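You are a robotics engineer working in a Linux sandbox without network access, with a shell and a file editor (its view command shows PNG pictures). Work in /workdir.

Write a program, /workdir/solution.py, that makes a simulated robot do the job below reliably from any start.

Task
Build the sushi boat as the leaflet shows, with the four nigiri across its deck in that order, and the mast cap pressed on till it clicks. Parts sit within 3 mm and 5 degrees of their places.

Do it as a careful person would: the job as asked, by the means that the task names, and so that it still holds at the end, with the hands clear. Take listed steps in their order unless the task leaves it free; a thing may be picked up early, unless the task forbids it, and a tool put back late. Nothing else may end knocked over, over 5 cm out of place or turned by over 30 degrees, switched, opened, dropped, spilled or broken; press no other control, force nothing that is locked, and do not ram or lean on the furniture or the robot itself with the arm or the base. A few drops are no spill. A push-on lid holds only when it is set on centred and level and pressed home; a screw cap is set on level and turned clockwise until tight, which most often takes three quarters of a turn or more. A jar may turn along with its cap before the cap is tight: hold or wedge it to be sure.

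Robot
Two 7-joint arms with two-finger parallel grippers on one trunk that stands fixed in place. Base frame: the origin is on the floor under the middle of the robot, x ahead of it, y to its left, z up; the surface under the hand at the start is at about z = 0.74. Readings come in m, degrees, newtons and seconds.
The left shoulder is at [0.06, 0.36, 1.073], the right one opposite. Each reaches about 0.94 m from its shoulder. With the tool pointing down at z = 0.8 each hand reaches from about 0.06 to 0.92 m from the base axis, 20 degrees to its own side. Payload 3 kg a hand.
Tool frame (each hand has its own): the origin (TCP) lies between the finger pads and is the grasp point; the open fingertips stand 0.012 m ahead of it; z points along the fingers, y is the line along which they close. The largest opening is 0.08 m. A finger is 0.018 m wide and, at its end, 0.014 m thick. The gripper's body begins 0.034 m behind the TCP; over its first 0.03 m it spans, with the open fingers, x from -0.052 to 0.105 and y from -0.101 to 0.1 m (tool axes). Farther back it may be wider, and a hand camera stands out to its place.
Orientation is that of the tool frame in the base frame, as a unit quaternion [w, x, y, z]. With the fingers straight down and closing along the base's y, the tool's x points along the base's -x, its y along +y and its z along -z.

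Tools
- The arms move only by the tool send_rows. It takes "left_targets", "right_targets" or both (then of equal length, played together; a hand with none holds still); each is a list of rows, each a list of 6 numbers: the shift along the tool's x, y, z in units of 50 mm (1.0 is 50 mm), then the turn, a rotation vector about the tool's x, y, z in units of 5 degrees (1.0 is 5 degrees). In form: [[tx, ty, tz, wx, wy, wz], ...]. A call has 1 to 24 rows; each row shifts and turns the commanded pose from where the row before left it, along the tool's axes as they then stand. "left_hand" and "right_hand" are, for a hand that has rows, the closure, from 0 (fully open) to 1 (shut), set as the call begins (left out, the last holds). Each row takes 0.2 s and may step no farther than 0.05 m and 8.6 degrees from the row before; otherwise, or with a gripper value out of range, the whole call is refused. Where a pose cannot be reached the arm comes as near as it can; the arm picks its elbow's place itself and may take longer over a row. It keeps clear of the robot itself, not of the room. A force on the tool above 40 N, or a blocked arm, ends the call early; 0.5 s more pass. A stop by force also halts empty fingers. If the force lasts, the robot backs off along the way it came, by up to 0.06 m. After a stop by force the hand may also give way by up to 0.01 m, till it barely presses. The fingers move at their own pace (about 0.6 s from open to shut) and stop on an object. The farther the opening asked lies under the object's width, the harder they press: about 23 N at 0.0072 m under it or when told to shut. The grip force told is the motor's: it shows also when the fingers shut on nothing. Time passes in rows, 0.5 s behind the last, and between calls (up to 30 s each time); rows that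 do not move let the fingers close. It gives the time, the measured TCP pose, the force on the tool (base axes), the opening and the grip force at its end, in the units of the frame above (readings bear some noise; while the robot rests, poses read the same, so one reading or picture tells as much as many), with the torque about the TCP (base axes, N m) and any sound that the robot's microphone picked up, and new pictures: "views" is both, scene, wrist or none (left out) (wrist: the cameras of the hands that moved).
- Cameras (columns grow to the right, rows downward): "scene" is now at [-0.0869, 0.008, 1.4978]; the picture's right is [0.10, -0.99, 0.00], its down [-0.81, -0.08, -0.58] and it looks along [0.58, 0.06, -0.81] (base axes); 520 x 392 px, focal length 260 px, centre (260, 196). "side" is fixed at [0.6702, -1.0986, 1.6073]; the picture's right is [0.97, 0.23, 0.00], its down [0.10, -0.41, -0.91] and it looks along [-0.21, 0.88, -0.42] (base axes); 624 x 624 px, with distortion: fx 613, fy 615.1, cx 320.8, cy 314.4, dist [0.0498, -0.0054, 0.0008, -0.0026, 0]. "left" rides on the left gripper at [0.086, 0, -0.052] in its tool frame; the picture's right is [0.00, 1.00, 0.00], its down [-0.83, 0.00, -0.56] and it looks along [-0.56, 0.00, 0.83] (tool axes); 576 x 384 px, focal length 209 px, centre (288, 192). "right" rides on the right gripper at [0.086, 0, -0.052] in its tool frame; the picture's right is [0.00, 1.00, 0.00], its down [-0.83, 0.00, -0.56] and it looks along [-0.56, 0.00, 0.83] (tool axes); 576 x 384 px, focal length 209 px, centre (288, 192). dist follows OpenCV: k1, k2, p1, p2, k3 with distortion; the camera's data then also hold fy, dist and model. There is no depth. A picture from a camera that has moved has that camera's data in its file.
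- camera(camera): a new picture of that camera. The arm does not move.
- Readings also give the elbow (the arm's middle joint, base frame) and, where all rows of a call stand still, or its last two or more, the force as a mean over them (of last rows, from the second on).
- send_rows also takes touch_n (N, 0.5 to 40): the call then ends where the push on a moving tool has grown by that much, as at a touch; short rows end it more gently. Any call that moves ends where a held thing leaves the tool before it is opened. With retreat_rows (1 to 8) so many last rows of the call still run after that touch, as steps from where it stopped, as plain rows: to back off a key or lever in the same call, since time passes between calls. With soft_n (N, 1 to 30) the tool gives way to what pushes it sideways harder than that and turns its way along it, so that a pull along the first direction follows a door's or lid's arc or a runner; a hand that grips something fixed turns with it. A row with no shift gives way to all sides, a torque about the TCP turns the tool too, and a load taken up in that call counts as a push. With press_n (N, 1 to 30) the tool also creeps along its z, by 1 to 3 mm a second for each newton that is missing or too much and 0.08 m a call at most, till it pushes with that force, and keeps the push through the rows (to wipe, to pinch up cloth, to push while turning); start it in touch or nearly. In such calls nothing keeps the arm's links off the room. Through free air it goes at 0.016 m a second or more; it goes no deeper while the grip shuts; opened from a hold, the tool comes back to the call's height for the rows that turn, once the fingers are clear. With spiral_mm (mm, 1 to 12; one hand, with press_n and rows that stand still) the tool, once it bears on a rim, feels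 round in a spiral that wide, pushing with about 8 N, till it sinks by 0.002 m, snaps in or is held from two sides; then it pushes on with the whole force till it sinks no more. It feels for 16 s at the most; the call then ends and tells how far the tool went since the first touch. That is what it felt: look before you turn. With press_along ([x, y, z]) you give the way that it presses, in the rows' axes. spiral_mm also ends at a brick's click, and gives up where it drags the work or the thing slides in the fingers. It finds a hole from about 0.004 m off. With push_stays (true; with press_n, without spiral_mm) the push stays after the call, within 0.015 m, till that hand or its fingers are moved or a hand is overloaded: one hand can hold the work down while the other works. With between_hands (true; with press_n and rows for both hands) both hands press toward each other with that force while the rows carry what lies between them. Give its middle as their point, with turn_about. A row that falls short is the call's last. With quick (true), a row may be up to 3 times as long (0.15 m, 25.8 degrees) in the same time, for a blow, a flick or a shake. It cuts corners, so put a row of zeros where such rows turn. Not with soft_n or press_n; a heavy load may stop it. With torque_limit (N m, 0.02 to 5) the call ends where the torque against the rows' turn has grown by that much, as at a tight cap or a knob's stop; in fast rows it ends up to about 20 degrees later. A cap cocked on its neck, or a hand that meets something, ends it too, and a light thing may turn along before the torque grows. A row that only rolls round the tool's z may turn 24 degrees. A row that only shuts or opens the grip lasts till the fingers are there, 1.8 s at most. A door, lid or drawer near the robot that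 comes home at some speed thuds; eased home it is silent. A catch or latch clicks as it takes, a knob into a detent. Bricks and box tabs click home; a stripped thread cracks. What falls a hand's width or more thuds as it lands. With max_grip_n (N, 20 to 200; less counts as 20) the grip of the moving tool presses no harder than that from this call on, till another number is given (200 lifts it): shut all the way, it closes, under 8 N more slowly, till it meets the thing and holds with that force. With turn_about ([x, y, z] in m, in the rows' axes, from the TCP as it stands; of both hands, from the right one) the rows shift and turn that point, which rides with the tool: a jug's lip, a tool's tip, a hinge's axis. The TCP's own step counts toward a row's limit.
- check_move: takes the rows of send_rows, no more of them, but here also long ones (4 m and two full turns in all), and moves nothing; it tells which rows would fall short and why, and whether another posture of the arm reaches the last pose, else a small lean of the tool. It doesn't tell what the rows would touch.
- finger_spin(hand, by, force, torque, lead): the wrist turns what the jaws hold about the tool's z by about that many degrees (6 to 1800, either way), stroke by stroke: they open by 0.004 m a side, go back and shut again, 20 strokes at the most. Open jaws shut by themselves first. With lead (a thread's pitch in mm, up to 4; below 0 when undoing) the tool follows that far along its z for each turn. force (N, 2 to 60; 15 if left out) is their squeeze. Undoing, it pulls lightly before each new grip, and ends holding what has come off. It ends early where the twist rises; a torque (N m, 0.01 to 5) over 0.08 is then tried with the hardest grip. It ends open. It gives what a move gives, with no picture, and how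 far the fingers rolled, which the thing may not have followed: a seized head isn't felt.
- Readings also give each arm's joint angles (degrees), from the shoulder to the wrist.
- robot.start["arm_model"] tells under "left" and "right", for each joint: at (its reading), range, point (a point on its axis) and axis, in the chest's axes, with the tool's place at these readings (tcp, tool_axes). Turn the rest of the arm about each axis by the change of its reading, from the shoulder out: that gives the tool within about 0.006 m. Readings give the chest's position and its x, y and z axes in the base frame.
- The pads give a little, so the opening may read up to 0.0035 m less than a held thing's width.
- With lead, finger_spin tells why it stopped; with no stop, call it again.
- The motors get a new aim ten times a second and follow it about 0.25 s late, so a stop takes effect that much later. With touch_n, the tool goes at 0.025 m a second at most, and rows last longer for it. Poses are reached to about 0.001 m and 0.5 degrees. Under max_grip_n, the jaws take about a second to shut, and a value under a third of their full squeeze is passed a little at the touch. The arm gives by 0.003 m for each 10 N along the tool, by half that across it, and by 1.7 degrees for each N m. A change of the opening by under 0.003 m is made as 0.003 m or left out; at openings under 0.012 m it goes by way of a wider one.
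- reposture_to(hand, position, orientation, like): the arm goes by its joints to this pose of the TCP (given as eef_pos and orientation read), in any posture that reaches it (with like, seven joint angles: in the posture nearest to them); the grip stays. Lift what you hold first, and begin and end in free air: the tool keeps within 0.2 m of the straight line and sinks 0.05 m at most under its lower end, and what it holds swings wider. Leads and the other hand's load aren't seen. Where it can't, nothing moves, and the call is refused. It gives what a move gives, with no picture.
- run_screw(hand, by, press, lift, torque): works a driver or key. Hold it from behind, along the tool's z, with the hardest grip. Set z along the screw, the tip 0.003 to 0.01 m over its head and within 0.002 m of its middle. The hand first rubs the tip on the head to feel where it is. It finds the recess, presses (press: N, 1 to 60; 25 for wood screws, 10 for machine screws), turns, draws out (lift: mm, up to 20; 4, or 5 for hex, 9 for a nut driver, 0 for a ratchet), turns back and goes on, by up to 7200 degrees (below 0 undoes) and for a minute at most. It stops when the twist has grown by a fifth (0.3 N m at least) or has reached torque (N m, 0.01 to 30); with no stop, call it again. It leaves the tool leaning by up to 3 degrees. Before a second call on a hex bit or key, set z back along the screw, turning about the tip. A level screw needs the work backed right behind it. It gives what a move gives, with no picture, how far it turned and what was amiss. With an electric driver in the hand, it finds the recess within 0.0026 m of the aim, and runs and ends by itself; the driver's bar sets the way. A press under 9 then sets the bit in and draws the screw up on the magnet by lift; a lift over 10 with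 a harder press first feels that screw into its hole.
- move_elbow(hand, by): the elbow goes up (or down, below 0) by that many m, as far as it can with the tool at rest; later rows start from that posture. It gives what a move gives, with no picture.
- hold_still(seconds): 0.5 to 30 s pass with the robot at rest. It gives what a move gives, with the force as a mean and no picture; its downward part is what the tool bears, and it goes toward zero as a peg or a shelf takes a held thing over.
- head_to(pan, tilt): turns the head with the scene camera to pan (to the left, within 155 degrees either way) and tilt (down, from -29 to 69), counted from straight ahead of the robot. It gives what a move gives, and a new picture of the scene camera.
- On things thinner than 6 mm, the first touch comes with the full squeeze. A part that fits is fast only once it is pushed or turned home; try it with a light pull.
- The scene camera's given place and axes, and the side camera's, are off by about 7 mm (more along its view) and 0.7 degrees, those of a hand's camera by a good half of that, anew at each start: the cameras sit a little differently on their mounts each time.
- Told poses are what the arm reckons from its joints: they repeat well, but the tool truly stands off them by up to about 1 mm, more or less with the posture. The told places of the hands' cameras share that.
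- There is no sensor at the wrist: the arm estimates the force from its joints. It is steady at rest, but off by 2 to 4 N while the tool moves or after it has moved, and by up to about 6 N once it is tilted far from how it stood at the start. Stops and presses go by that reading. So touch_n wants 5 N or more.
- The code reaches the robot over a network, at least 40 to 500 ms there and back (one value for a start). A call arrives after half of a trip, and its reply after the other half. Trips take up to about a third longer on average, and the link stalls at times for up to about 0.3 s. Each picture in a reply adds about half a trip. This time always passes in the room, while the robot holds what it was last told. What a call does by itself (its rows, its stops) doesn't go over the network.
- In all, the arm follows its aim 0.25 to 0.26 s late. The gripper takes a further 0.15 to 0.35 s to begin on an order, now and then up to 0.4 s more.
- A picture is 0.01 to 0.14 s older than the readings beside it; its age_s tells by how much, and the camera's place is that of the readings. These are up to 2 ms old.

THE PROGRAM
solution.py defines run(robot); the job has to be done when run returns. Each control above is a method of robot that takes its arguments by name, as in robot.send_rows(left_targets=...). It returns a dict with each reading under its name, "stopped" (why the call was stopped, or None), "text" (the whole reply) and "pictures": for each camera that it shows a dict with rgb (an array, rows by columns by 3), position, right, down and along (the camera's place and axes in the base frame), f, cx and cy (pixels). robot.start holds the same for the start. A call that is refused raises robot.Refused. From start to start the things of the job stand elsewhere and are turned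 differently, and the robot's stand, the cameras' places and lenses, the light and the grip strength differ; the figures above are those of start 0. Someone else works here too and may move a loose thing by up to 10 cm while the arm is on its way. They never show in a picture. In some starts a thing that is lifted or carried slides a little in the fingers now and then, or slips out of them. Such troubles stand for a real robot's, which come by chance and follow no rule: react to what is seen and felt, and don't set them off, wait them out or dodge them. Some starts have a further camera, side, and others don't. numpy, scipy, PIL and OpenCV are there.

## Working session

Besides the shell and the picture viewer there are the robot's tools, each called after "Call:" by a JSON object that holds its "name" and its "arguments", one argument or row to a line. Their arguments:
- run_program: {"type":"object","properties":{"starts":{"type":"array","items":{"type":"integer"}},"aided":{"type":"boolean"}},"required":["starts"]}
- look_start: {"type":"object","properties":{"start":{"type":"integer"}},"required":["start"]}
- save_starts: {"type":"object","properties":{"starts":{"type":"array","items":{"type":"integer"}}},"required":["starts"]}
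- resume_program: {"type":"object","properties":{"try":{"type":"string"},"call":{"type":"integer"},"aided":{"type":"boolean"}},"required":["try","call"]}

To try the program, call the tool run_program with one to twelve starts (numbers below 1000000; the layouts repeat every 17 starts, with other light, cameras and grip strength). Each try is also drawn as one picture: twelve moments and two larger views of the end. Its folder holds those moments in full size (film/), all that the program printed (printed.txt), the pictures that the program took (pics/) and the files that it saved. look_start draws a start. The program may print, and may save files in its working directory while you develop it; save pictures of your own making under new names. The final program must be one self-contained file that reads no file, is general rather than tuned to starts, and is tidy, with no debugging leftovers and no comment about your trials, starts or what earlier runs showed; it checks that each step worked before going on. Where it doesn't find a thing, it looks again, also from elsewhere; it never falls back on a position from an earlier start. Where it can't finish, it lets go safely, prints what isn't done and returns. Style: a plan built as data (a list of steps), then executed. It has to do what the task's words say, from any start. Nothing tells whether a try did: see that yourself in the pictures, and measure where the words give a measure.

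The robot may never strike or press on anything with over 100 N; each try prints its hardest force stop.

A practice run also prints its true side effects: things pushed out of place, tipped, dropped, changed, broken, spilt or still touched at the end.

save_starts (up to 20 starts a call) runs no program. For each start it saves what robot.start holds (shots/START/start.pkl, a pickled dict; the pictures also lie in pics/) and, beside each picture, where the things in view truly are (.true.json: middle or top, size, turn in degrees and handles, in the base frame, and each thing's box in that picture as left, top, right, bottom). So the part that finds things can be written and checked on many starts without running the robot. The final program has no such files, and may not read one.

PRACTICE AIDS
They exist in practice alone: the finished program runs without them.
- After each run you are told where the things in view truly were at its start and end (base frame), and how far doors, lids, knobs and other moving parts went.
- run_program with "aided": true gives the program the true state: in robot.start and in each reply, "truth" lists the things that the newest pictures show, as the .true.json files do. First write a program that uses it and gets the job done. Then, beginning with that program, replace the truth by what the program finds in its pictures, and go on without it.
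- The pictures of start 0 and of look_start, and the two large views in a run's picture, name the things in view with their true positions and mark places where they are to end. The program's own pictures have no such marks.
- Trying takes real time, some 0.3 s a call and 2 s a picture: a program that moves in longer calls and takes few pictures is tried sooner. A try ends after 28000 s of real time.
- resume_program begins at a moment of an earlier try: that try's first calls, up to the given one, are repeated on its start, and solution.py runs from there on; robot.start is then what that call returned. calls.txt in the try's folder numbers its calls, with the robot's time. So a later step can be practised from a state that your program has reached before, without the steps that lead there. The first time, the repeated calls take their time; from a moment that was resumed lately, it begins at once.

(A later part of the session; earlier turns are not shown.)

View /workdir/v/scene_a.png

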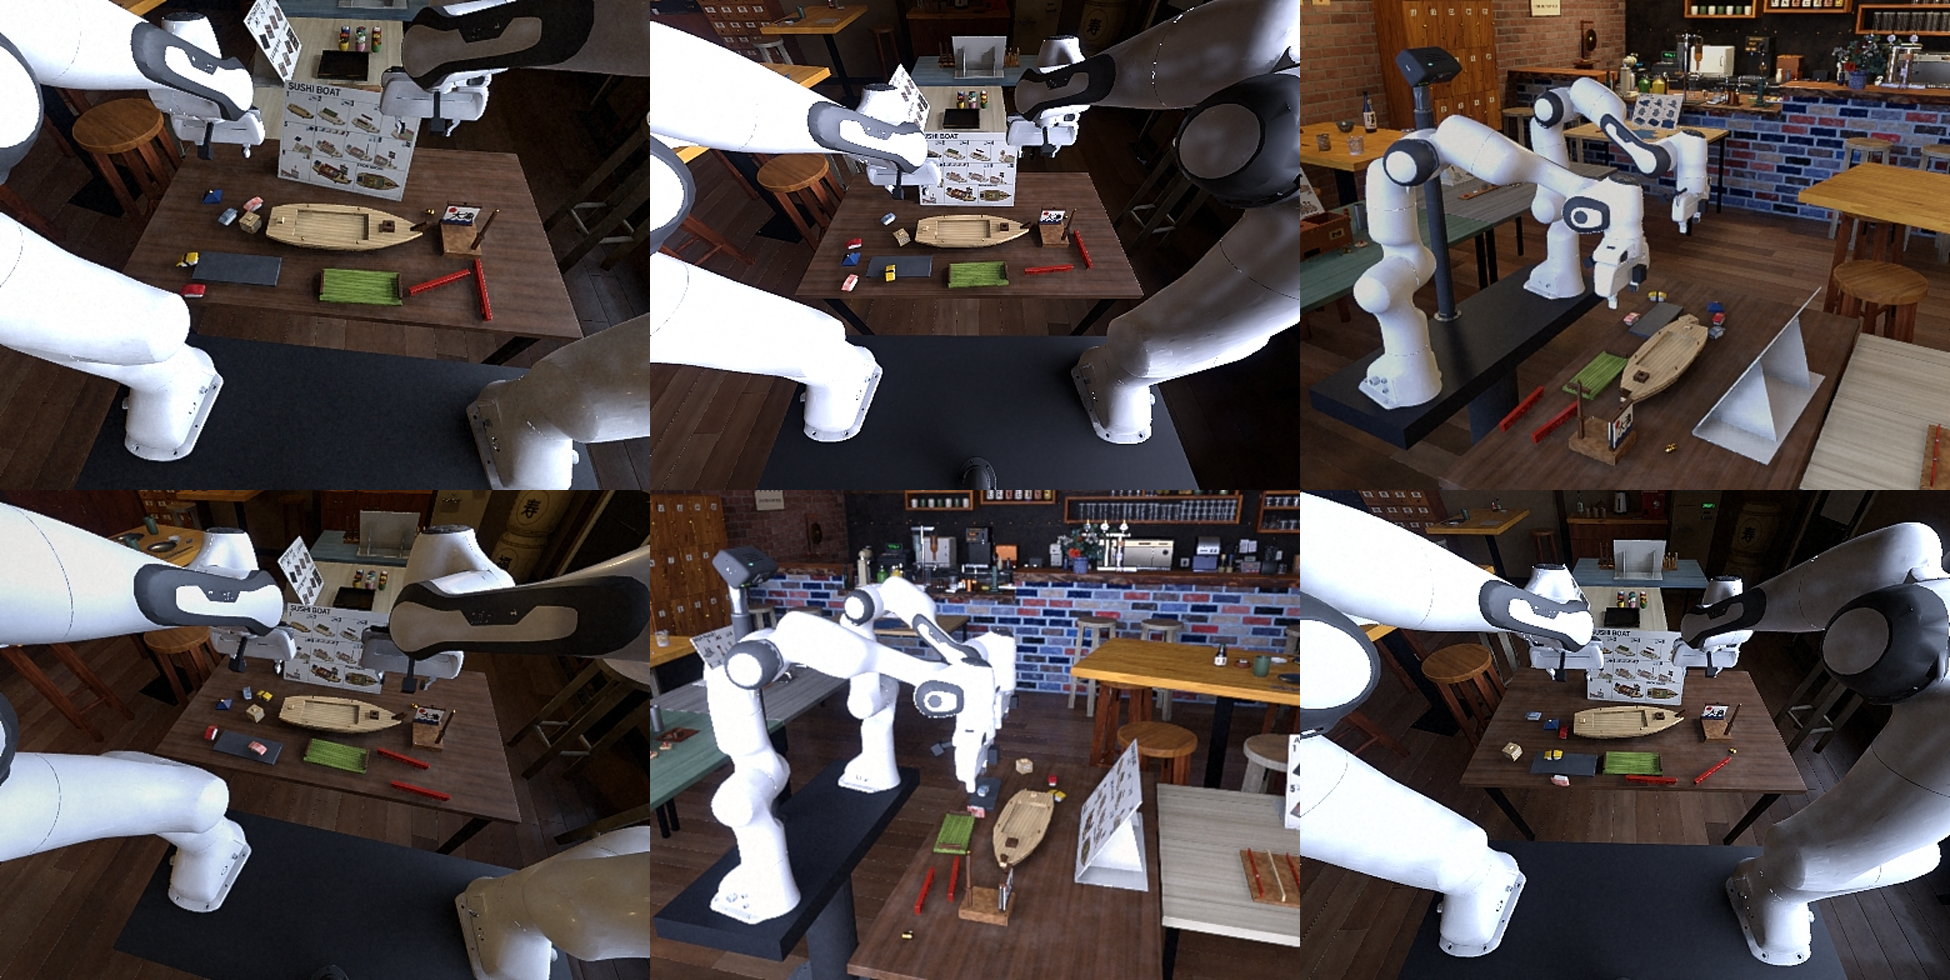

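```bash
cd /workdir; python3 -c "
import pickle,numpy as np
from scipy.spatial.transform import Rotation as R
np.set_printoptions(precision=4,suppress=True,linewidth=200)
for s in range(17):
    st=pickle.load(open(f'shots/{s}/start.pkl','rb'))
    print(s,st['left_eef_pos'],st['right_eef_pos'],st['chest position'],st.get('head pan, tilt'),[(c,p['rgb'].shape[:2],p['f'],p.get('dist') is not None) for c,p in st['pictures'].items()], st['pictures']['scene']['position'])
    for h in ('left','right'):
        q=st[h+'_orientation']; Rm=R.from_quat(q[1:]+q[:1]).as_matrix(); p=st['pictures'][h]
        print('     ',h,Rm.T@(p['position']-st[h+'_eef_pos']),Rm.T@p['along'],Rm.T@p['right'],p['cx'],p['cy'], q, st[h+'_joint angles'])
"
```

```text
0 [0.5305, 0.3266, 1.0034] [0.5417, -0.1282, 1.0876] [0.0001, -0.0002, 1.0731] [5.9, 54.3] [('scene', (392, 520), 259.6, False), ('right', (384, 576), 208.9, False), ('left', (384, 576), 208.9, False), ('side', (624, 624), 613.0, True)] [-0.0869  0.008   1.4978]
      left [ 0.0867  0.0006 -0.0522] [-0.5609  0.0009  0.8279] [0.0021 1.     0.0003] 288.0 192.0 [0.0, 0.0, 1.0, 0.0] [-0.6, -7.9, 4.6, 138.4, 0.8, 49.6, 3.5]
      right [ 0.0867  0.0007 -0.0512] [-0.5614 -0.0003  0.8276] [0.0014 1.     0.0013] 288.0 192.0 [0.0, -0.001, 1.0, 0.0] [21.2, -2.9, 4.4, 119.5, 0.2, 63.4, 25.5]
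1 [0.5039, 0.203, 1.0229] [0.6183, -0.1886, 1.0781] [0.0, -0.0, 1.0729] [0.8, 52.5] [('scene', (392, 520), 196.8, False), ('right', (384, 576), 208.9, False), ('left', (384, 576), 208.9, False), ('side', (624, 624), 581.7, True)] [-0.0845  0.0011  1.5003]
      left [ 0.0877 -0.0003 -0.0519] [-0.5639  0.      0.8259] [-0.0001  1.     -0.0001] 288.0 192.0 [-0.001, 0.001, 1.0, 0.0] [13.6, -9.8, 5.8, 137.2, 1.3, 52.6, 18.5]
      right [ 0.087   0.0003 -0.0509] [-0.5638  0.0002  0.8259] [-0.0005  1.     -0.0007] 288.0 192.0 [0.0, 0.0, 1.0, 0.0] [11.9, 5.9, 5.4, 110.1, -0.6, 64.0, 17.5]
2 [0.5367, 0.3642, 1.071] [0.5909, -0.1563, 1.0611] [-0.0001, 0.0001, 1.0731] None [('scene', (392, 520), 493.9, False), ('right', (384, 576), 208.9, False), ('left', (384, 576), 208.9, False), ('side', (624, 624), 494.7, True)] [ 1.238  -1.3227  1.7026]
      left [ 0.0865  0.0014 -0.0517] [-0.561  -0.0001  0.8278] [-0.0006  1.     -0.0003] 288.0 192.0 [0.0, 0.0, 1.0, 0.0] [0.1, -12.0, -0.6, 132.1, -0.1, 59.9, -0.4]
      right [ 0.086   0.0005 -0.0509] [-0.5608 -0.0008  0.8279] [-0.0011  1.      0.0002] 288.0 192.0 [0.0, 0.0, 1.0, 0.0] [16.2, 4.1, 4.9, 114.9, -0.4, 61.0, 21.3]
3 [0.427, 0.309, 1.0808] [0.4075, -0.0511, 1.1023] [0.0001, -0.0, 1.0727] [12.6, 51.8] [('scene', (392, 520), 212.4, False), ('right', (384, 576), 208.9, False), ('left', (384, 576), 208.9, False), ('side', (624, 624), 283.9, True)] [-0.0856  0.0175  1.5012]
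      left [ 0.0857 -0.001  -0.052 ] [-0.5627 -0.0002  0.8266] [-0.0008  1.     -0.0002] 288.0 192.0 [0.0, 0.0, 1.0, 0.0] [4.1, -32.2, 3.5, 148.5, 2.1, 63.7, 6.1]
      right [ 0.0866 -0.0008 -0.0512] [-0.5627 -0.0006  0.8267] [-0.0008  1.      0.0002] 288.0 192.0 [0.0, 0.0, 1.0, 0.0] [32.5, -15.8, 8.5, 131.0, 2.5, 64.7, 39.6]
4 [0.528, 0.2956, 1.0504] [0.5828, -0.2332, 1.1013] [0.0001, 0.0002, 1.073] None [('scene', (392, 520), 474.1, False), ('right', (384, 576), 208.9, False), ('left', (384, 576), 208.9, False), ('side', (624, 624), 325.4, True)] [ 0.905  -1.4563  1.7226]
      left [ 0.0856 -0.0007 -0.0522] [-0.5634  0.0008  0.8261] [0.0017 1.     0.0002] 288.0 192.0 [0.001, 0.004, 1.0, 0.002] [2.4, -11.6, 5.4, 134.8, 1.0, 56.7, 6.7]
      right [ 0.0859 -0.0006 -0.0512] [-0.5637 -0.0005  0.826 ] [-0.0005  1.      0.0003] 288.0 192.0 [0.0, 0.0, 1.0, 0.0] [8.7, -2.9, 4.8, 117.4, 0.3, 65.4, 13.4]
5 [0.5478, 0.1745, 1.0503] [0.6381, -0.2382, 1.0045] [0.0002, -0.0, 1.0729] [0.8, 49.9] [('scene', (392, 520), 200.1, False), ('right', (384, 576), 208.9, False), ('left', (384, 576), 208.9, False), ('side', (624, 624), 242.3, True)] [-0.0816  0.0011  1.504 ]
      left [ 0.0854  0.0009 -0.0518] [-0.5619 -0.001   0.8272] [0.0002 1.     0.0015] 288.0 192.0 [0.0, 0.0, 1.0, 0.0] [15.7, -3.1, 5.1, 125.4, 0.3, 57.7, 20.6]
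      right [ 0.086   0.0002 -0.0507] [-0.5624 -0.0011  0.827 ] [0.0008 1.     0.0019] 288.0 192.0 [-0.001, 0.0, 1.0, 0.0] [7.3, 11.2, 4.8, 114.3, -1.1, 54.6, 12.7]
6 [0.6028, 0.3372, 1.0139] [0.4909, -0.2306, 1.1095] [0.0001, -0.0001, 1.073] None [('scene', (392, 520), 426.8, False), ('right', (384, 576), 208.9, False), ('left', (384, 576), 208.9, False), ('side', (624, 624), 523.3, True)] [-0.5707 -1.77    1.9354]
      left [ 0.0864  0.0007 -0.0523] [-0.5628  0.0013  0.8266] [ 0.002   1.     -0.0003] 288.0 192.0 [0.0, 0.0, 1.0, 0.0] [2.4, 2.9, 0.0, 123.8, 0.0, 53.3, 2.4]
      right [ 0.086   0.0006 -0.051 ] [-0.5628  0.0018  0.8267] [ 0.0019  1.     -0.001 ] 288.0 192.0 [0.0, 0.0, 1.0, 0.0] [7.5, -18.7, 8.4, 132.7, 3.0, 65.9, 14.2]
7 [0.5128, 0.2256, 1.0431] [0.6176, -0.2186, 1.0437] [-0.0, 0.0002, 1.0729] None [('scene', (392, 520), 450.4, False), ('right', (384, 576), 208.9, False), ('left', (384, 576), 208.9, False), ('side', (624, 624), 438.2, True)] [-0.5762 -1.8177  1.8987]
      left [ 0.0863  0.0012 -0.0519] [-0.5646  0.0002  0.8254] [-0.0004  1.     -0.0006] 288.0 192.0 [0.001, 0.0, 1.0, 0.0] [10.2, -11.1, 6.2, 135.5, 1.4, 55.5, 15.4]
      right [ 0.0863  0.0008 -0.0511] [-0.5643  0.0006  0.8256] [ 0.0002  1.     -0.0007] 288.0 192.0 [0.0, -0.001, 1.0, 0.0] [9.8, 6.2, 4.6, 115.0, -0.6, 58.9, 14.5]
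8 [0.463, 0.3422, 1.0528] [0.5092, -0.0989, 1.0731] [-0.0001, -0.0, 1.0729] [5.9, 49.7] [('scene', (392, 520), 210.1, False), ('right', (384, 576), 208.9, False), ('left', (384, 576), 208.9, False), ('side', (624, 624), 242.3, True)] [-0.0795  0.0088  1.5015]
      left [ 0.087  -0.0013 -0.052 ] [-0.5615  0.0007  0.8275] [ 0.0012  1.     -0.    ] 288.0 192.0 [0.001, 0.0, 1.0, 0.0] [2.0, -24.1, 0.5, 146.4, 0.2, 57.6, 2.4]
      right [ 0.0871 -0.0006 -0.0512] [-0.5625 -0.0004  0.8268] [0.0013 1.     0.0014] 288.0 192.0 [-0.001, -0.001, 1.0, 0.0] [25.2, -4.8, 4.8, 123.8, 0.5, 61.1, 29.7]
9 [0.5896, 0.3047, 1.0011] [0.5636, -0.2136, 1.037] [0.0001, -0.0001, 1.0731] None [('scene', (392, 520), 326.2, False), ('right', (384, 576), 208.9, False), ('left', (384, 576), 208.9, False), ('side', (624, 624), 242.3, True)] [-0.7374 -1.3398  2.0269]
      left [ 0.0861  0.0011 -0.0514] [-0.5631 -0.0001  0.8264] [-0.0005  1.     -0.0003] 288.0 192.0 [0.0, 0.0, 1.0, 0.0] [4.9, 2.1, 1.1, 126.9, 0.0, 50.9, 6.0]
      right [ 0.0859  0.0007 -0.0511] [-0.5635 -0.0003  0.8261] [-0.002  1.    -0.001] 288.0 192.0 [-0.001, -0.002, 1.0, 0.0] [11.1, -1.8, 5.0, 126.0, 0.3, 55.9, 15.8]
10 [0.5404, 0.3963, 1.0907] [0.4091, -0.0376, 1.088] [0.0, -0.0002, 1.073] [10.8, 53.9] [('scene', (392, 520), 217.3, False), ('right', (384, 576), 208.9, False), ('left', (384, 576), 208.9, False), ('side', (624, 624), 311.6, True)] [-0.0874  0.0147  1.4984]
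      left [ 0.0867  0.0013 -0.0519] [-0.5631 -0.0016  0.8263] [-0.0003  1.      0.0017] 288.0 192.0 [0.0, 0.0, 1.0, 0.0] [-2.8, -12.1, -1.4, 129.2, -0.3, 62.9, -4.1]
      right [ 0.0867  0.0006 -0.0511] [-0.5631 -0.0014  0.8264] [0.     1.     0.0017] 288.0 192.0 [0.0, 0.0, 1.0, 0.0] [36.9, -13.2, 5.6, 130.7, 1.4, 62.5, 41.6]
11 [0.6453, 0.1836, 1.0754] [0.5367, -0.2994, 1.06] [0.0001, 0.0001, 1.073] None [('scene', (392, 520), 538.5, False), ('right', (384, 576), 208.9, False), ('left', (384, 576), 208.9, False), ('side', (624, 624), 408.3, True)] [-0.0854 -1.7794  1.6921]
      left [ 0.0857  0.001  -0.0517] [-0.5627  0.0006  0.8267] [ 0.0009  1.     -0.0001] 288.0 192.0 [-0.001, 0.0, 1.0, 0.0] [11.8, 10.9, 5.3, 103.9, -1.1, 65.4, 17.5]
      right [ 0.0861  0.0001 -0.0513] [-0.5616  0.0009  0.8274] [0.0018 1.     0.0002] 288.0 192.0 [0.0, 0.0, 1.0, 0.0] [2.2, -10.7, 4.8, 132.4, 1.1, 58.3, 6.4]
12 [0.5819, 0.3661, 1.0106] [0.651, -0.12, 1.1089] [0.0, 0.0001, 1.073] [-1.9, 55.4] [('scene', (392, 520), 233.4, False), ('right', (384, 576), 208.9, False), ('left', (384, 576), 208.9, False), ('side', (624, 624), 254.9, True)] [-0.0877 -0.0025  1.4963]
      left [ 0.0864 -0.0012 -0.0517] [-0.5624  0.0003  0.8268] [ 0.      1.     -0.0003] 288.0 192.0 [0.0, 0.0, 1.0, 0.0] [-0.6, -0.3, -0.1, 128.4, 0.0, 51.9, -0.7]
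      right [ 0.0868 -0.0005 -0.0509] [-0.5618  0.0006  0.8273] [ 0.0001  1.     -0.0006] 288.0 192.0 [0.0, 0.0, 1.0, 0.0] [16.8, 14.7, 6.0, 93.7, -1.6, 71.7, 23.1]
13 [0.4878, 0.2784, 1.0491] [0.554, -0.1285, 1.0113] [0.0001, -0.0001, 1.0731] [7.4, 53.2] [('scene', (392, 520), 234.1, False), ('right', (384, 576), 208.9, False), ('left', (384, 576), 208.9, False), ('side', (624, 624), 469.8, True)] [-0.0859  0.0101  1.4993]
      left [ 0.0865  0.0012 -0.0519] [-0.5622  0.0005  0.827 ] [ 0.0002  1.     -0.0004] 288.0 192.0 [0.0, 0.0, 1.0, 0.0] [4.1, -17.9, 6.4, 141.3, 2.4, 56.5, 8.9]
      right [ 0.0865  0.0006 -0.0511] [-0.5623  0.0009  0.8269] [ 0.0013  1.     -0.0002] 288.0 192.0 [0.0, 0.0, 1.0, 0.0] [20.2, 3.4, 4.9, 123.6, -0.4, 53.0, 25.3]
14 [0.5355, 0.2405, 1.0044] [0.569, -0.1507, 1.0942] [-0.0, 0.0001, 1.073] None [('scene', (392, 520), 276.6, False), ('right', (384, 576), 208.9, False), ('left', (384, 576), 208.9, False), ('side', (624, 624), 791.9, True)] [ 0.4317 -0.9101  1.5615]
      left [ 0.0858  0.0005 -0.0519] [-0.5625  0.      0.8268] [0.0003 1.     0.0002] 288.0 192.0 [0.0, 0.0, 1.0, 0.0] [8.5, -5.0, 5.6, 134.9, 0.7, 50.0, 13.7]
      right [ 0.086   0.0003 -0.0513] [-0.5623  0.0002  0.8269] [-0.0003  1.     -0.0005] 288.0 192.0 [0.0, 0.0, 1.0, 0.0] [14.6, -0.5, 7.8, 115.7, 0.1, 64.9, 22.3]
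15 [0.5599, 0.2294, 1.1081] [0.5773, -0.2547, 1.0135] [0.0, 0.0, 1.0731] None [('scene', (392, 520), 303.3, False), ('right', (384, 576), 208.9, False), ('left', (384, 576), 208.9, False), ('side', (624, 624), 559.6, True)] [ 0.4108 -0.9917  1.5219]
      left [ 0.086   0.0011 -0.0517] [-0.563  -0.0012  0.8265] [-0.0005  1.      0.0012] 288.0 192.0 [0.0, -0.001, 1.0, 0.0] [7.7, -6.9, 6.7, 120.9, 0.9, 65.8, 14.1]
      right [ 0.0861  0.0004 -0.0514] [-0.5623 -0.0012  0.827 ] [-0.0011  1.      0.0008] 288.0 192.0 [0.0, 0.0, 1.0, 0.0] [7.0, 0.4, 4.5, 127.0, 0.0, 52.6, 11.6]
16 [0.5262, 0.2822, 1.0441] [0.6677, -0.1738, 1.0997] [0.0, 0.0001, 1.073] None [('scene', (392, 520), 381.2, False), ('right', (384, 576), 208.9, False), ('left', (384, 576), 208.9, False), ('side', (624, 624), 269.5, True)] [ 0.9146 -1.1528  1.6019]
      left [ 0.0857 -0.0002 -0.0519] [-0.5618  0.0007  0.8272] [0.0017 1.     0.0003] 288.0 192.0 [-0.001, 0.001, 1.0, 0.0] [4.1, -11.0, 5.2, 135.1, 1.2, 56.0, 8.4]
      right [ 0.0862 -0.0003 -0.0514] [-0.5624  0.001   0.8269] [ 0.0013  1.     -0.0003] 288.0 192.0 [0.0, 0.001, 1.0, 0.0] [13.3, 14.4, 4.2, 95.4, -1.1, 70.2, 17.8]
```

Call:
{"name": "look_start", "arguments": {
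  "start": 8
}}

```text
time_s: 0.0
left_eef_pos: [0.463, 0.3422, 1.0528]
left_orientation: [0.001, 0.0, 1.0, 0.0]
left_contact_force: [0.0, 0.0, 0.0]
left_moment: [0.0, 0.0, 0.0]
left_finger_gap: 0.0799
left_finger_force: 0.1
left_joint angles: [2.0, -24.1, 0.5, 146.4, 0.2, 57.6, 2.4]
left_elbow: [0.007, 0.3611, 1.3953]
right_eef_pos: [0.5092, -0.0989, 1.0731]
right_orientation: [-0.001, -0.001, 1.0, 0.0]
right_contact_force: [0.0, 0.0, 0.0]
right_moment: [0.0, 0.0, 0.0]
right_finger_gap: 0.0799
right_finger_force: 0.0
right_joint angles: [25.2, -4.8, 4.8, 123.8, 0.5, 61.1, 29.7]
right_elbow: [0.107, -0.3299, 1.395]
chest position: [-0.0001, -0.0, 1.0729]
chest axes: [[1.0, 0.0, 0.0], [0.0, 1.0, 0.0], [0.0, 0.0, 1.0]]
head pan, tilt: [5.9, 49.7]
pictures: runs/002_start8/pics/000_scene.png, runs/002_start8/pics/000_right.png, runs/002_start8/pics/000_left.png, runs/002_start8/pics/000_side.png
```

View /workdir/runs/002_start8/pics/000_right.png

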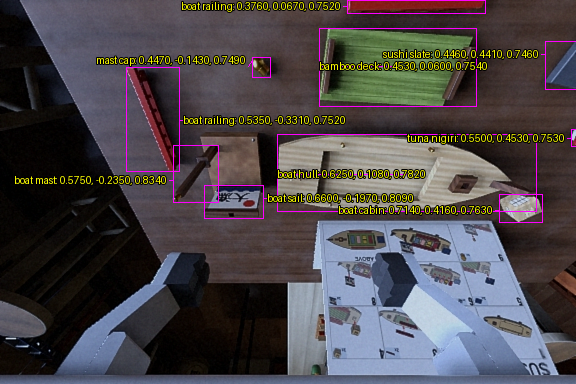

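View /workdir/runs/002_start8/pics/000_scene.png

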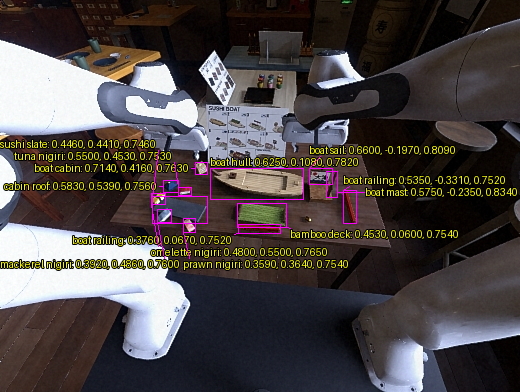

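```bash
mkdir -p /workdir/dev && cd /workdir && cat > dev/xlib.py <<'EOF'
import numpy as np, pickle, cv2
from scipy.spatial.transform import Rotation as Rot
DOWN=np.array([[-1.,0,0],[0,1,0],[0,0,-1]])
def rz(a): return Rot.from_euler('z',a,degrees=True).as_matrix()
def ry(a): return Rot.from_euler('y',a,degrees=True).as_matrix()
def rx(a): return Rot.from_euler('x',a,degrees=True).as_matrix()
def ori(yaw=0,pitch=0,roll=0): return rz(yaw)@ry(-pitch)@rx(roll)@DOWN
CAM=np.array([0.086,0,-0.052])
class X:
    def __init__(s,robot):
        s.r=robot; s.last=robot.start; s.n=0; s.log=[]
    def pose(s,h):
        q=s.last[h+'_orientation']
        return np.array(s.last[h+'_eef_pos']),Rot.from_quat([q[1],q[2],q[3],q[0]]).as_matrix()
    def rows(s,h,p,R,step=0.04,turn=8,frm=None):
        p0,R0=frm or s.pose(h)
        rv=Rot.from_matrix(R0.T@R).as_rotvec()
        n=int(max(1,np.ceil(np.linalg.norm(p-p0)/step),np.ceil(np.degrees(np.linalg.norm(rv))/turn)))
        out=[];Rc=R0
        for i in range(n):
            out.append(list(Rc.T@(p-p0)/n/0.05)+list(np.degrees(rv)/n/5))
            Rc=Rc@Rot.from_rotvec(rv/n).as_matrix()
        return [[float(v) for v in r] for r in out]
    def move(s,h,p,R=None,step=0.04,turn=8,grip=None,**kw):
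        p=np.array(p,float)
        if R is None: R=s.pose(h)[1]
        rows=s.rows(h,p,R,step,turn)
        if grip is not None: kw[h+'_hand']=float(grip)
        for i in range(0,len(rows),24):
            s.last=s.r.send_rows(**{h+'_targets':rows[i:i+24]},**kw)
            if s.last['stopped']: break
        p1,R1=s.pose(h)
        print('move',h,np.round(p,4),'err',np.round((p1-p)*1000,1),round(np.degrees(Rot.from_matrix(R1.T@R).magnitude()),2),'F',s.last[h+'_contact_force'],'gap',s.last[h+'_finger_gap'],s.last[h+'_finger_force'],'stop',s.last['stopped'],'t',s.last['time_s'],s.last[h+'_joint angles'])
        return s.last
    def grip(s,h,gap,n=5,**kw):
        s.last=s.r.send_rows(**{h+'_targets':[[0]*6]*n,h+'_hand':float(np.clip(1-gap/0.08,0,1))},**kw)
        print('grip',h,gap,'->',s.last[h+'_finger_gap'],s.last[h+'_finger_force'],'F',s.last[h+'_contact_force'],s.last['time_s'])
        return s.last
    def snap(s,h,name):
        r=s.r.camera(camera=h)
        s.log.append((name,h,r))
        pickle.dump(s.log,open('snaps.pkl','wb'))
        return r
    def look(s,h,target,dist,yaw,elev,name):
        """camera looks at target from dist, elev degrees below horizontal"""
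        R=ori(yaw,55.8-elev)
        along=R@np.array([-0.562,0,0.827])
        p=np.array(target)-along*dist-R@CAM
        s.move(h,p,R); return s.snap(h,name)
def T(robot,name,k=0):
    return [t for t in robot.start['truth'] if t['name']==name][k]
EOF
cat > dev/e1.py <<'EOF'
def run(robot):
    x=X(robot)
    print(robot.start['truth'] if not isinstance(robot.start['truth'],list) else [t['name'] for t in robot.start['truth']])
    L=np.array([0.786,0.045,0.873])
    x.move('left',[0.45,0.45,1.05])
    x.look('right',L+[0,0,0.03],0.26,-10,35,'leaf')
    d=rz(-10)@np.array([0,1,0])
    up=rz(-10)@np.array([0.55,0,0.83])
    for v in (0.11,0.04,-0.03):
        for u in (0.1,-0.1):
            x.look('right',L+u*d+v*up,0.17,-10,35,f'leaf_{u}_{v}')
    x.move('right',[0.5,0,1.05],ori(0))
    print(x.last['text'])
EOF
cat dev/xlib.py dev/e1.py > solution.py
```

```text
(no output)
```

Call:
{"name": "run_program", "arguments": {
  "starts": [0],
  "aided": true
}}

```text
start 0: the program ran to its end; ended at 25 s after 16 calls; force stops 0; side effects: none; picture: runs/003_start0/film.png
truly, at the start (base frame, m): boat hull middle [0.5, 0.017, 0.782], turned -89.0 degrees; bamboo deck middle [0.332, -0.029, 0.754], turned 92.0 degrees; boat cabin middle [0.508, 0.307, 0.763], turned -22.0 degrees; cabin roof middle [0.614, 0.463, 0.756], turned -170.0 degrees; boat railing middle [0.362, -0.233, 0.752], turned 115.0 degrees; boat railing middle [0.353, -0.342, 0.752], turned -180.0 degrees; boat mast middle [0.475, -0.335, 0.834], turned -90.0 degrees; boat sail middle [0.56, -0.297, 0.809], turned -90.0 degrees; tuna nigiri middle [0.271, 0.404, 0.753], turned -174.0 degrees; omelette nigiri middle [0.36, 0.448, 0.759], turned -171.0 degrees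; prawn nigiri middle [0.584, 0.318, 0.753], turned -128.0 degrees; mackerel nigiri middle [0.528, 0.384, 0.753], turned -113.0 degrees; mast cap middle [0.613, -0.232, 0.749], turned 76.0 degrees; sushi slate middle [0.354, 0.309, 0.746], turned -90.0 degrees; sushi boat leaflet middle [0.786, 0.045, 0.873], turned -100.0 degrees
truly, at the end (base frame, m): boat hull middle [0.5, 0.017, 0.782], turned -89.0 degrees; bamboo deck middle [0.332, -0.029, 0.754], turned 92.0 degrees; boat cabin middle [0.508, 0.307, 0.763], turned -22.0 degrees; cabin roof middle [0.614, 0.463, 0.756], turned -170.0 degrees; boat railing middle [0.362, -0.233, 0.752], turned 115.0 degrees; boat railing middle [0.353, -0.342, 0.752], turned -180.0 degrees; boat mast middle [0.475, -0.335, 0.834], turned -90.0 degrees; boat sail middle [0.56, -0.297, 0.809], turned -90.0 degrees; tuna nigiri middle [0.271, 0.404, 0.753], turned -174.0 degrees; omelette nigiri middle [0.36, 0.448, 0.759], turned -171.0 degrees; prawn nigiri middle [0.584, 0.318, 0.753], turned -128.0 degrees; mackerel nigiri middle [0.528, 0.384, 0.753], turned -113.0 degrees; mast cap middle [0.613, -0.232, 0.749], turned 76.0 degrees; sushi slate middle [0.354, 0.309, 0.746], turned -90.0 degrees; sushi boat leaflet middle [0.786, 0.045, 0.873], turned -100.0 degrees
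['boat hull', 'bamboo deck', 'boat cabin', 'cabin roof', 'boat railing', 'boat railing', 'boat mast', 'boat sail', 'tuna nigiri', 'omelette nigiri', 'prawn nigiri', 'mackerel nigiri', 'mast cap', 'sushi slate', 'sushi boat leaflet']
move left [0.45 0.45 1.05] err [-0.2 -0.4 -0.2] 0.16 F [1.3, -0.2, -0.8] gap 0.0799 0.0 stop None t 1.6 [-7.6, -24.6, -5.2, 147.2, -2.4, 57.3, -11.1]
move right [0.6736 0.0648 1.034 ] err [-0.4  0.4  0.4] 0.15 F [0.6, -0.6, 1.6] gap 0.0799 0.0 stop None t 3.6 [34.0, 30.3, 4.5, 85.5, -22.5, 52.1, 59.9]
move right [0.8232 0.14   1.0437] err [-63.1 -31.8  -4.8] 0.15 F [1.9, -0.9, 0.4] gap 0.0799 0.0 stop None t 6.2 [35.9, 62.5, 3.5, 29.8, -19.0, 73.9, 50.4]
move right [ 0.7885 -0.057   1.0437] err [0.8 1.  0.7] 0.49 F [0.7, -0.8, 1.3] gap 0.0799 0.1 stop None t 8.8 [23.8, 37.2, 1.1, 73.9, -15.3, 52.4, 41.8]
move right [0.7853 0.1467 0.9856] err [  0.9 -63.8  17.9] 0.2 F [1.4, -1.2, 0.1] gap 0.0799 0.0 stop None t 11.6 [34.4, 67.8, -0.2, 25.6, -14.9, 72.0, 47.0]
move right [ 0.7505 -0.0503  0.9856] err [ 0.1  1.  -0.5] 0.42 F [1.4, -0.9, 0.5] gap 0.0799 0.0 stop None t 15.1 [33.0, 34.2, -8.6, 87.9, -11.1, 42.2, 44.0]
move right [0.7474 0.1534 0.9275] err [-1.1 -5.4  3. ] 0.24 F [1.0, -1.1, 0.3] gap 0.0799 0.1 stop None t 18.1 [41.5, 73.8, -7.1, 25.3, -9.7, 67.7, 53.0]
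move right [ 0.7126 -0.0436  0.9275] err [ 0.1 -1.2  0.1] 0.32 F [0.1, -1.2, 0.9] gap 0.0799 0.0 stop None t 21.2 [39.7, 33.7, -14.2, 99.0, -9.1, 32.0, 45.9]
move right [0.5  0.   1.05] err [ 0.5  1.  -0.2] 0.5 F [0.6, -0.6, 1.6] gap 0.0799 0.0 stop None t 25.0 [43.7, 5.0, -4.5, 115.4, 0.4, 60.0, 39.2]
time_s: 25.0
left_eef_pos: [0.4505, 0.4502, 1.0501]
left_orientation: [-0.001, 0.0, 1.0, 0.0]
left_contact_force: [-0.1, 1.4, -0.9]
left_moment: [-0.32, -0.06, 0.1]
left_finger_gap: 0.0799
left_finger_force: 0.2
left_joint angles: [-7.6, -24.4, -5.1, 147.0, -2.6, 57.4, -10.9]
left_elbow: [0.0041, 0.3598, 1.395]
right_eef_pos: [0.5005, 0.001, 1.0498]
right_orientation: [-0.003, 0.001, 1.0, -0.003]
right_contact_force: [0.6, -0.6, 1.6]
right_moment: [0.04, 0.14, -0.08]
right_finger_gap: 0.0799
right_finger_force: 0.0
right_joint angles: [43.7, 5.0, -4.5, 115.4, 0.4, 60.0, 39.2]
right_elbow: [0.1439, -0.2889, 1.3811]
right joints allow a turn about the tool's z of: [80.0, -250.0]
chest position: [0.0001, -0.0002, 1.0731]
chest axes: [[1.0, 0.0, 0.0], [0.0, 1.0, 0.0], [0.0, 0.0, 1.0]]
head pan, tilt: [5.9, 54.3]
```

```bash
cd /workdir; ls runs/003_start0 runs/003_start0/pics; cat runs/003_start0/calls.txt | head -30; python3 -c "
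import cv2,glob,numpy as np
fs=sorted(glob.glob('runs/003_start0/pics/*_right.png'))[1:]
print(fs)
ims=[cv2.resize(cv2.imread(f)[::-1,::-1],None,fx=2.5,fy=2.5,interpolation=cv2.INTER_CUBIC) for f in fs]
for i,m in enumerate(ims): cv2.imwrite(f'v/l{i}.png',m)
"
```

```text
runs/003_start0:
calls.txt
film
film.png
pics
printed.txt
snaps.pkl
solution.py

runs/003_start0/pics:
000_left.json
000_left.png
000_right.json
000_right.png
000_scene.json
000_scene.png
000_side.json
000_side.png
003_right.json
003_right.png
006_right.json
006_right.png
008_right.json
008_right.png
011_right.json
011_right.png
013_right.json
013_right.png
016_right.json
016_right.png
018_right.json
018_right.png
1 1.6 s send_rows
2 3.6 s send_rows
3 4.0 s camera
4 6.2 s send_rows
5 6.6 s camera
6 8.8 s send_rows
7 9.2 s camera
8 11.6 s send_rows
9 12.0 s camera
10 15.1 s send_rows
11 15.4 s camera
12 18.1 s send_rows
13 18.4 s camera
14 21.2 s send_rows
15 21.6 s camera
16 25.0 s send_rows
['runs/003_start0/pics/003_right.png', 'runs/003_start0/pics/006_right.png', 'runs/003_start0/pics/008_right.png', 'runs/003_start0/pics/011_right.png', 'runs/003_start0/pics/013_right.png', 'runs/003_start0/pics/016_right.png', 'runs/003_start0/pics/018_right.png']
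```

View /workdir/v/l0.png

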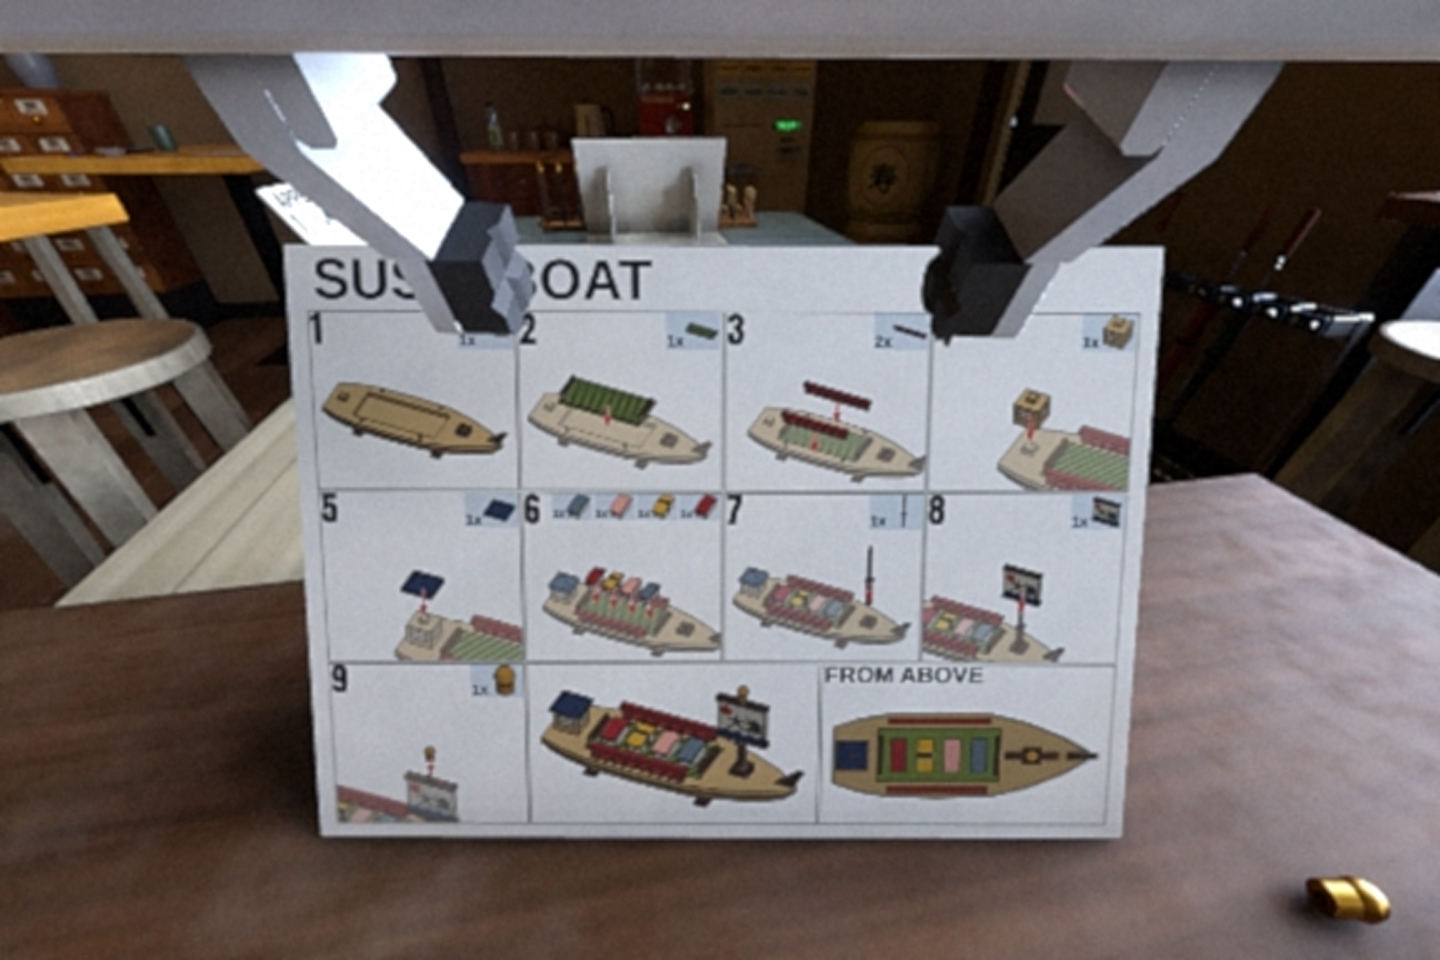

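View /workdir/v/l6.png

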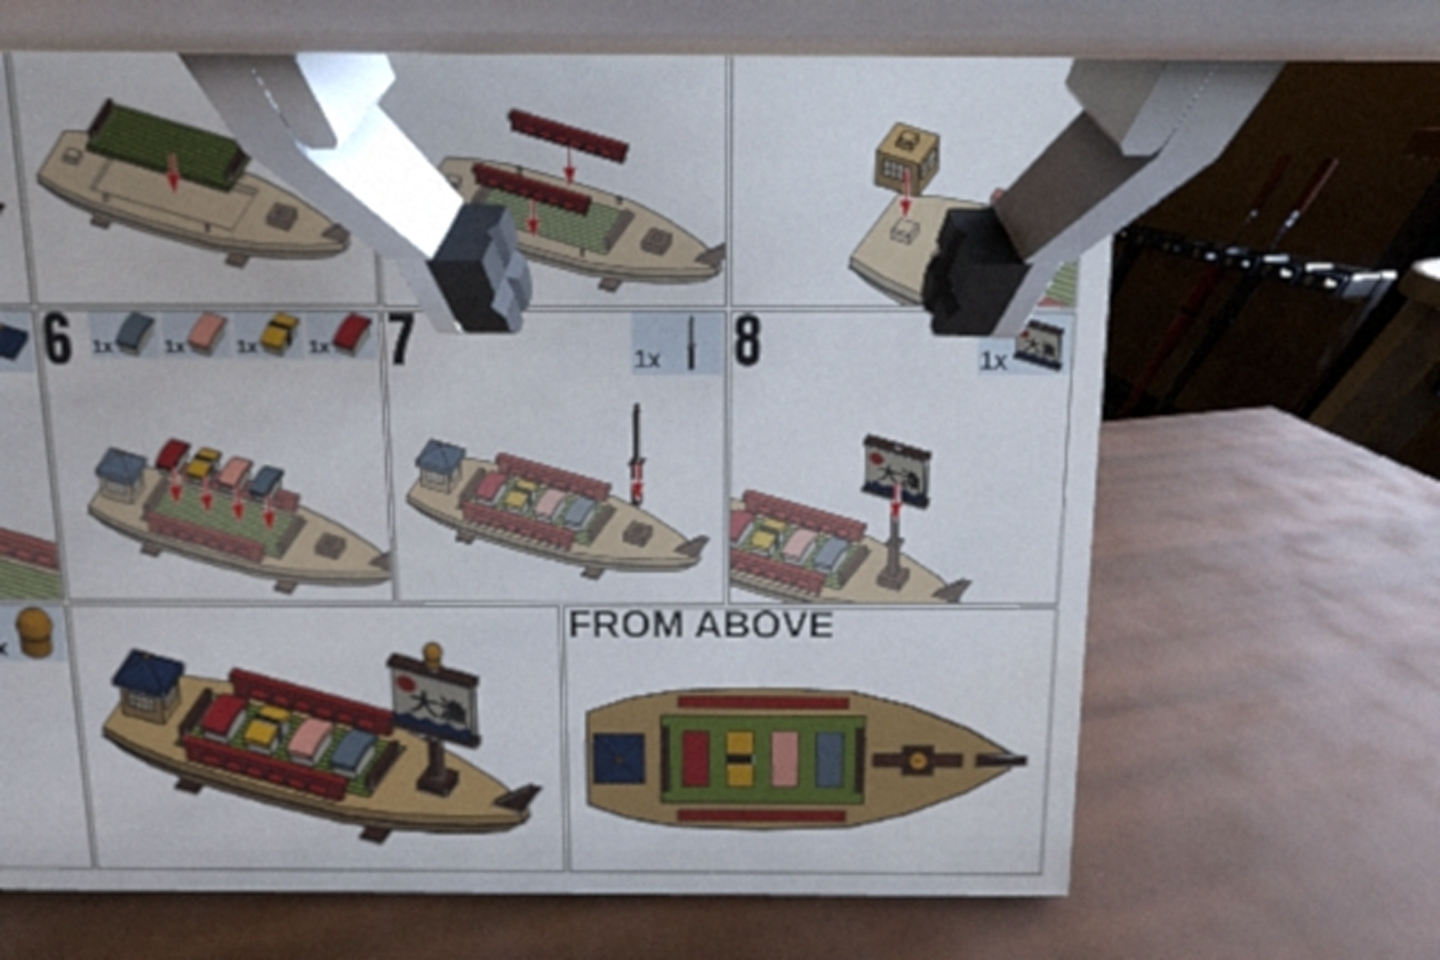

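View /workdir/v/l5.png

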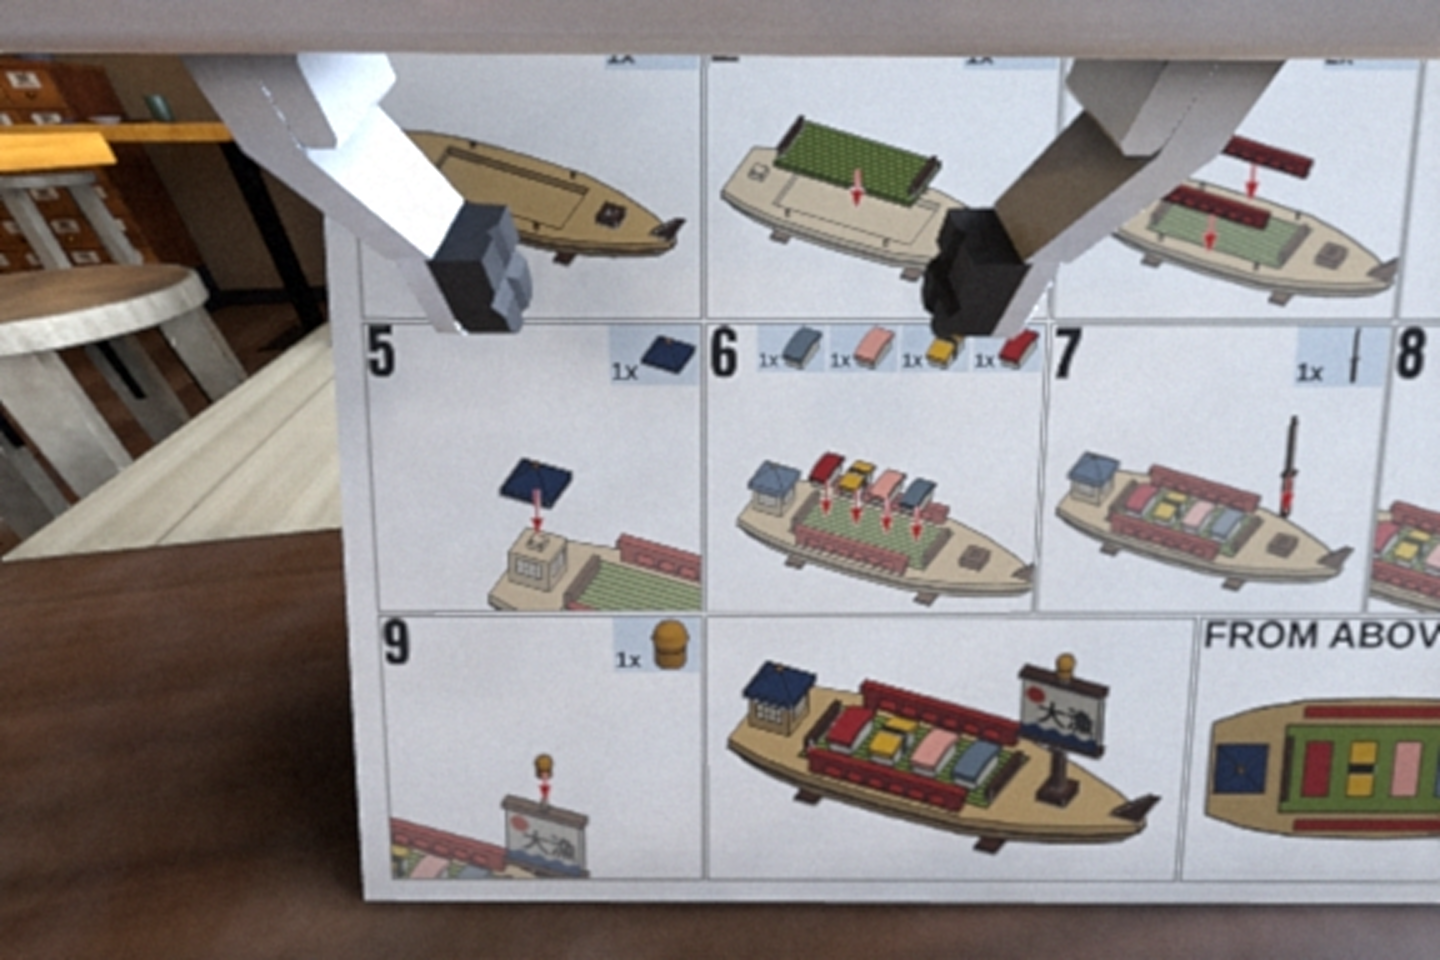

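```bash
cd /workdir; python3 -c "
import cv2,json,numpy as np,pickle
out=[]
for s in range(17):
    best=None
    for h in ('left','right'):
        im=cv2.imread(f'shots/{s}/pics/000_{h}.png')
        th=json.load(open(f'shots/{s}/pics/000_{h}.true.json'))['things']
        hb=[t for t in th if t['name']=='boat hull'][0]
        j=json.load(open(f'shots/{s}/pics/000_{h}.json'))
        L=[t for t in th if 'leaflet' in t['name']]
        c=np.array(L[0]['centre']) if L else np.array([hb['centre'][0]+0.27,hb['centre'][1],0.873])
        yaw=np.radians(L[0]['yaw']+90) if L else 0
        fw=np.array([np.cos(yaw),np.sin(yaw),0]); lf=np.array([-np.sin(yaw),np.cos(yaw),0])
        o=c-fw*0.0965; o[2]=0.74
        up=fw*0.589+np.array([0,0,0.808])
        u,v=np.meshgrid(np.linspace(0.2,-0.26,460),np.linspace(0.16,-0.02,180))
        P=o+u[...,None]*lf+v[...,None]*up-np.array(j['position'])
        z=P@j['along']; mx=j['cx']+j['f']*(P@j['right'])/z; my=j['cy']+j['f']*(P@j['down'])/z
        r=cv2.remap(im,mx.astype('f4'),my.astype('f4'),cv2.INTER_CUBIC)
        if h=='right': best=r
    cv2.putText(best,str(s),(5,20),0,0.7,(0,255,255),2)
    out.append(best)
while len(out)<20: out.append(out[0]*0)
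cv2.imwrite('v/leaves.png',np.vstack([np.hstack(out[i:i+4]) for i in range(0,20,4)]))
"
```

```text
(no output)
```

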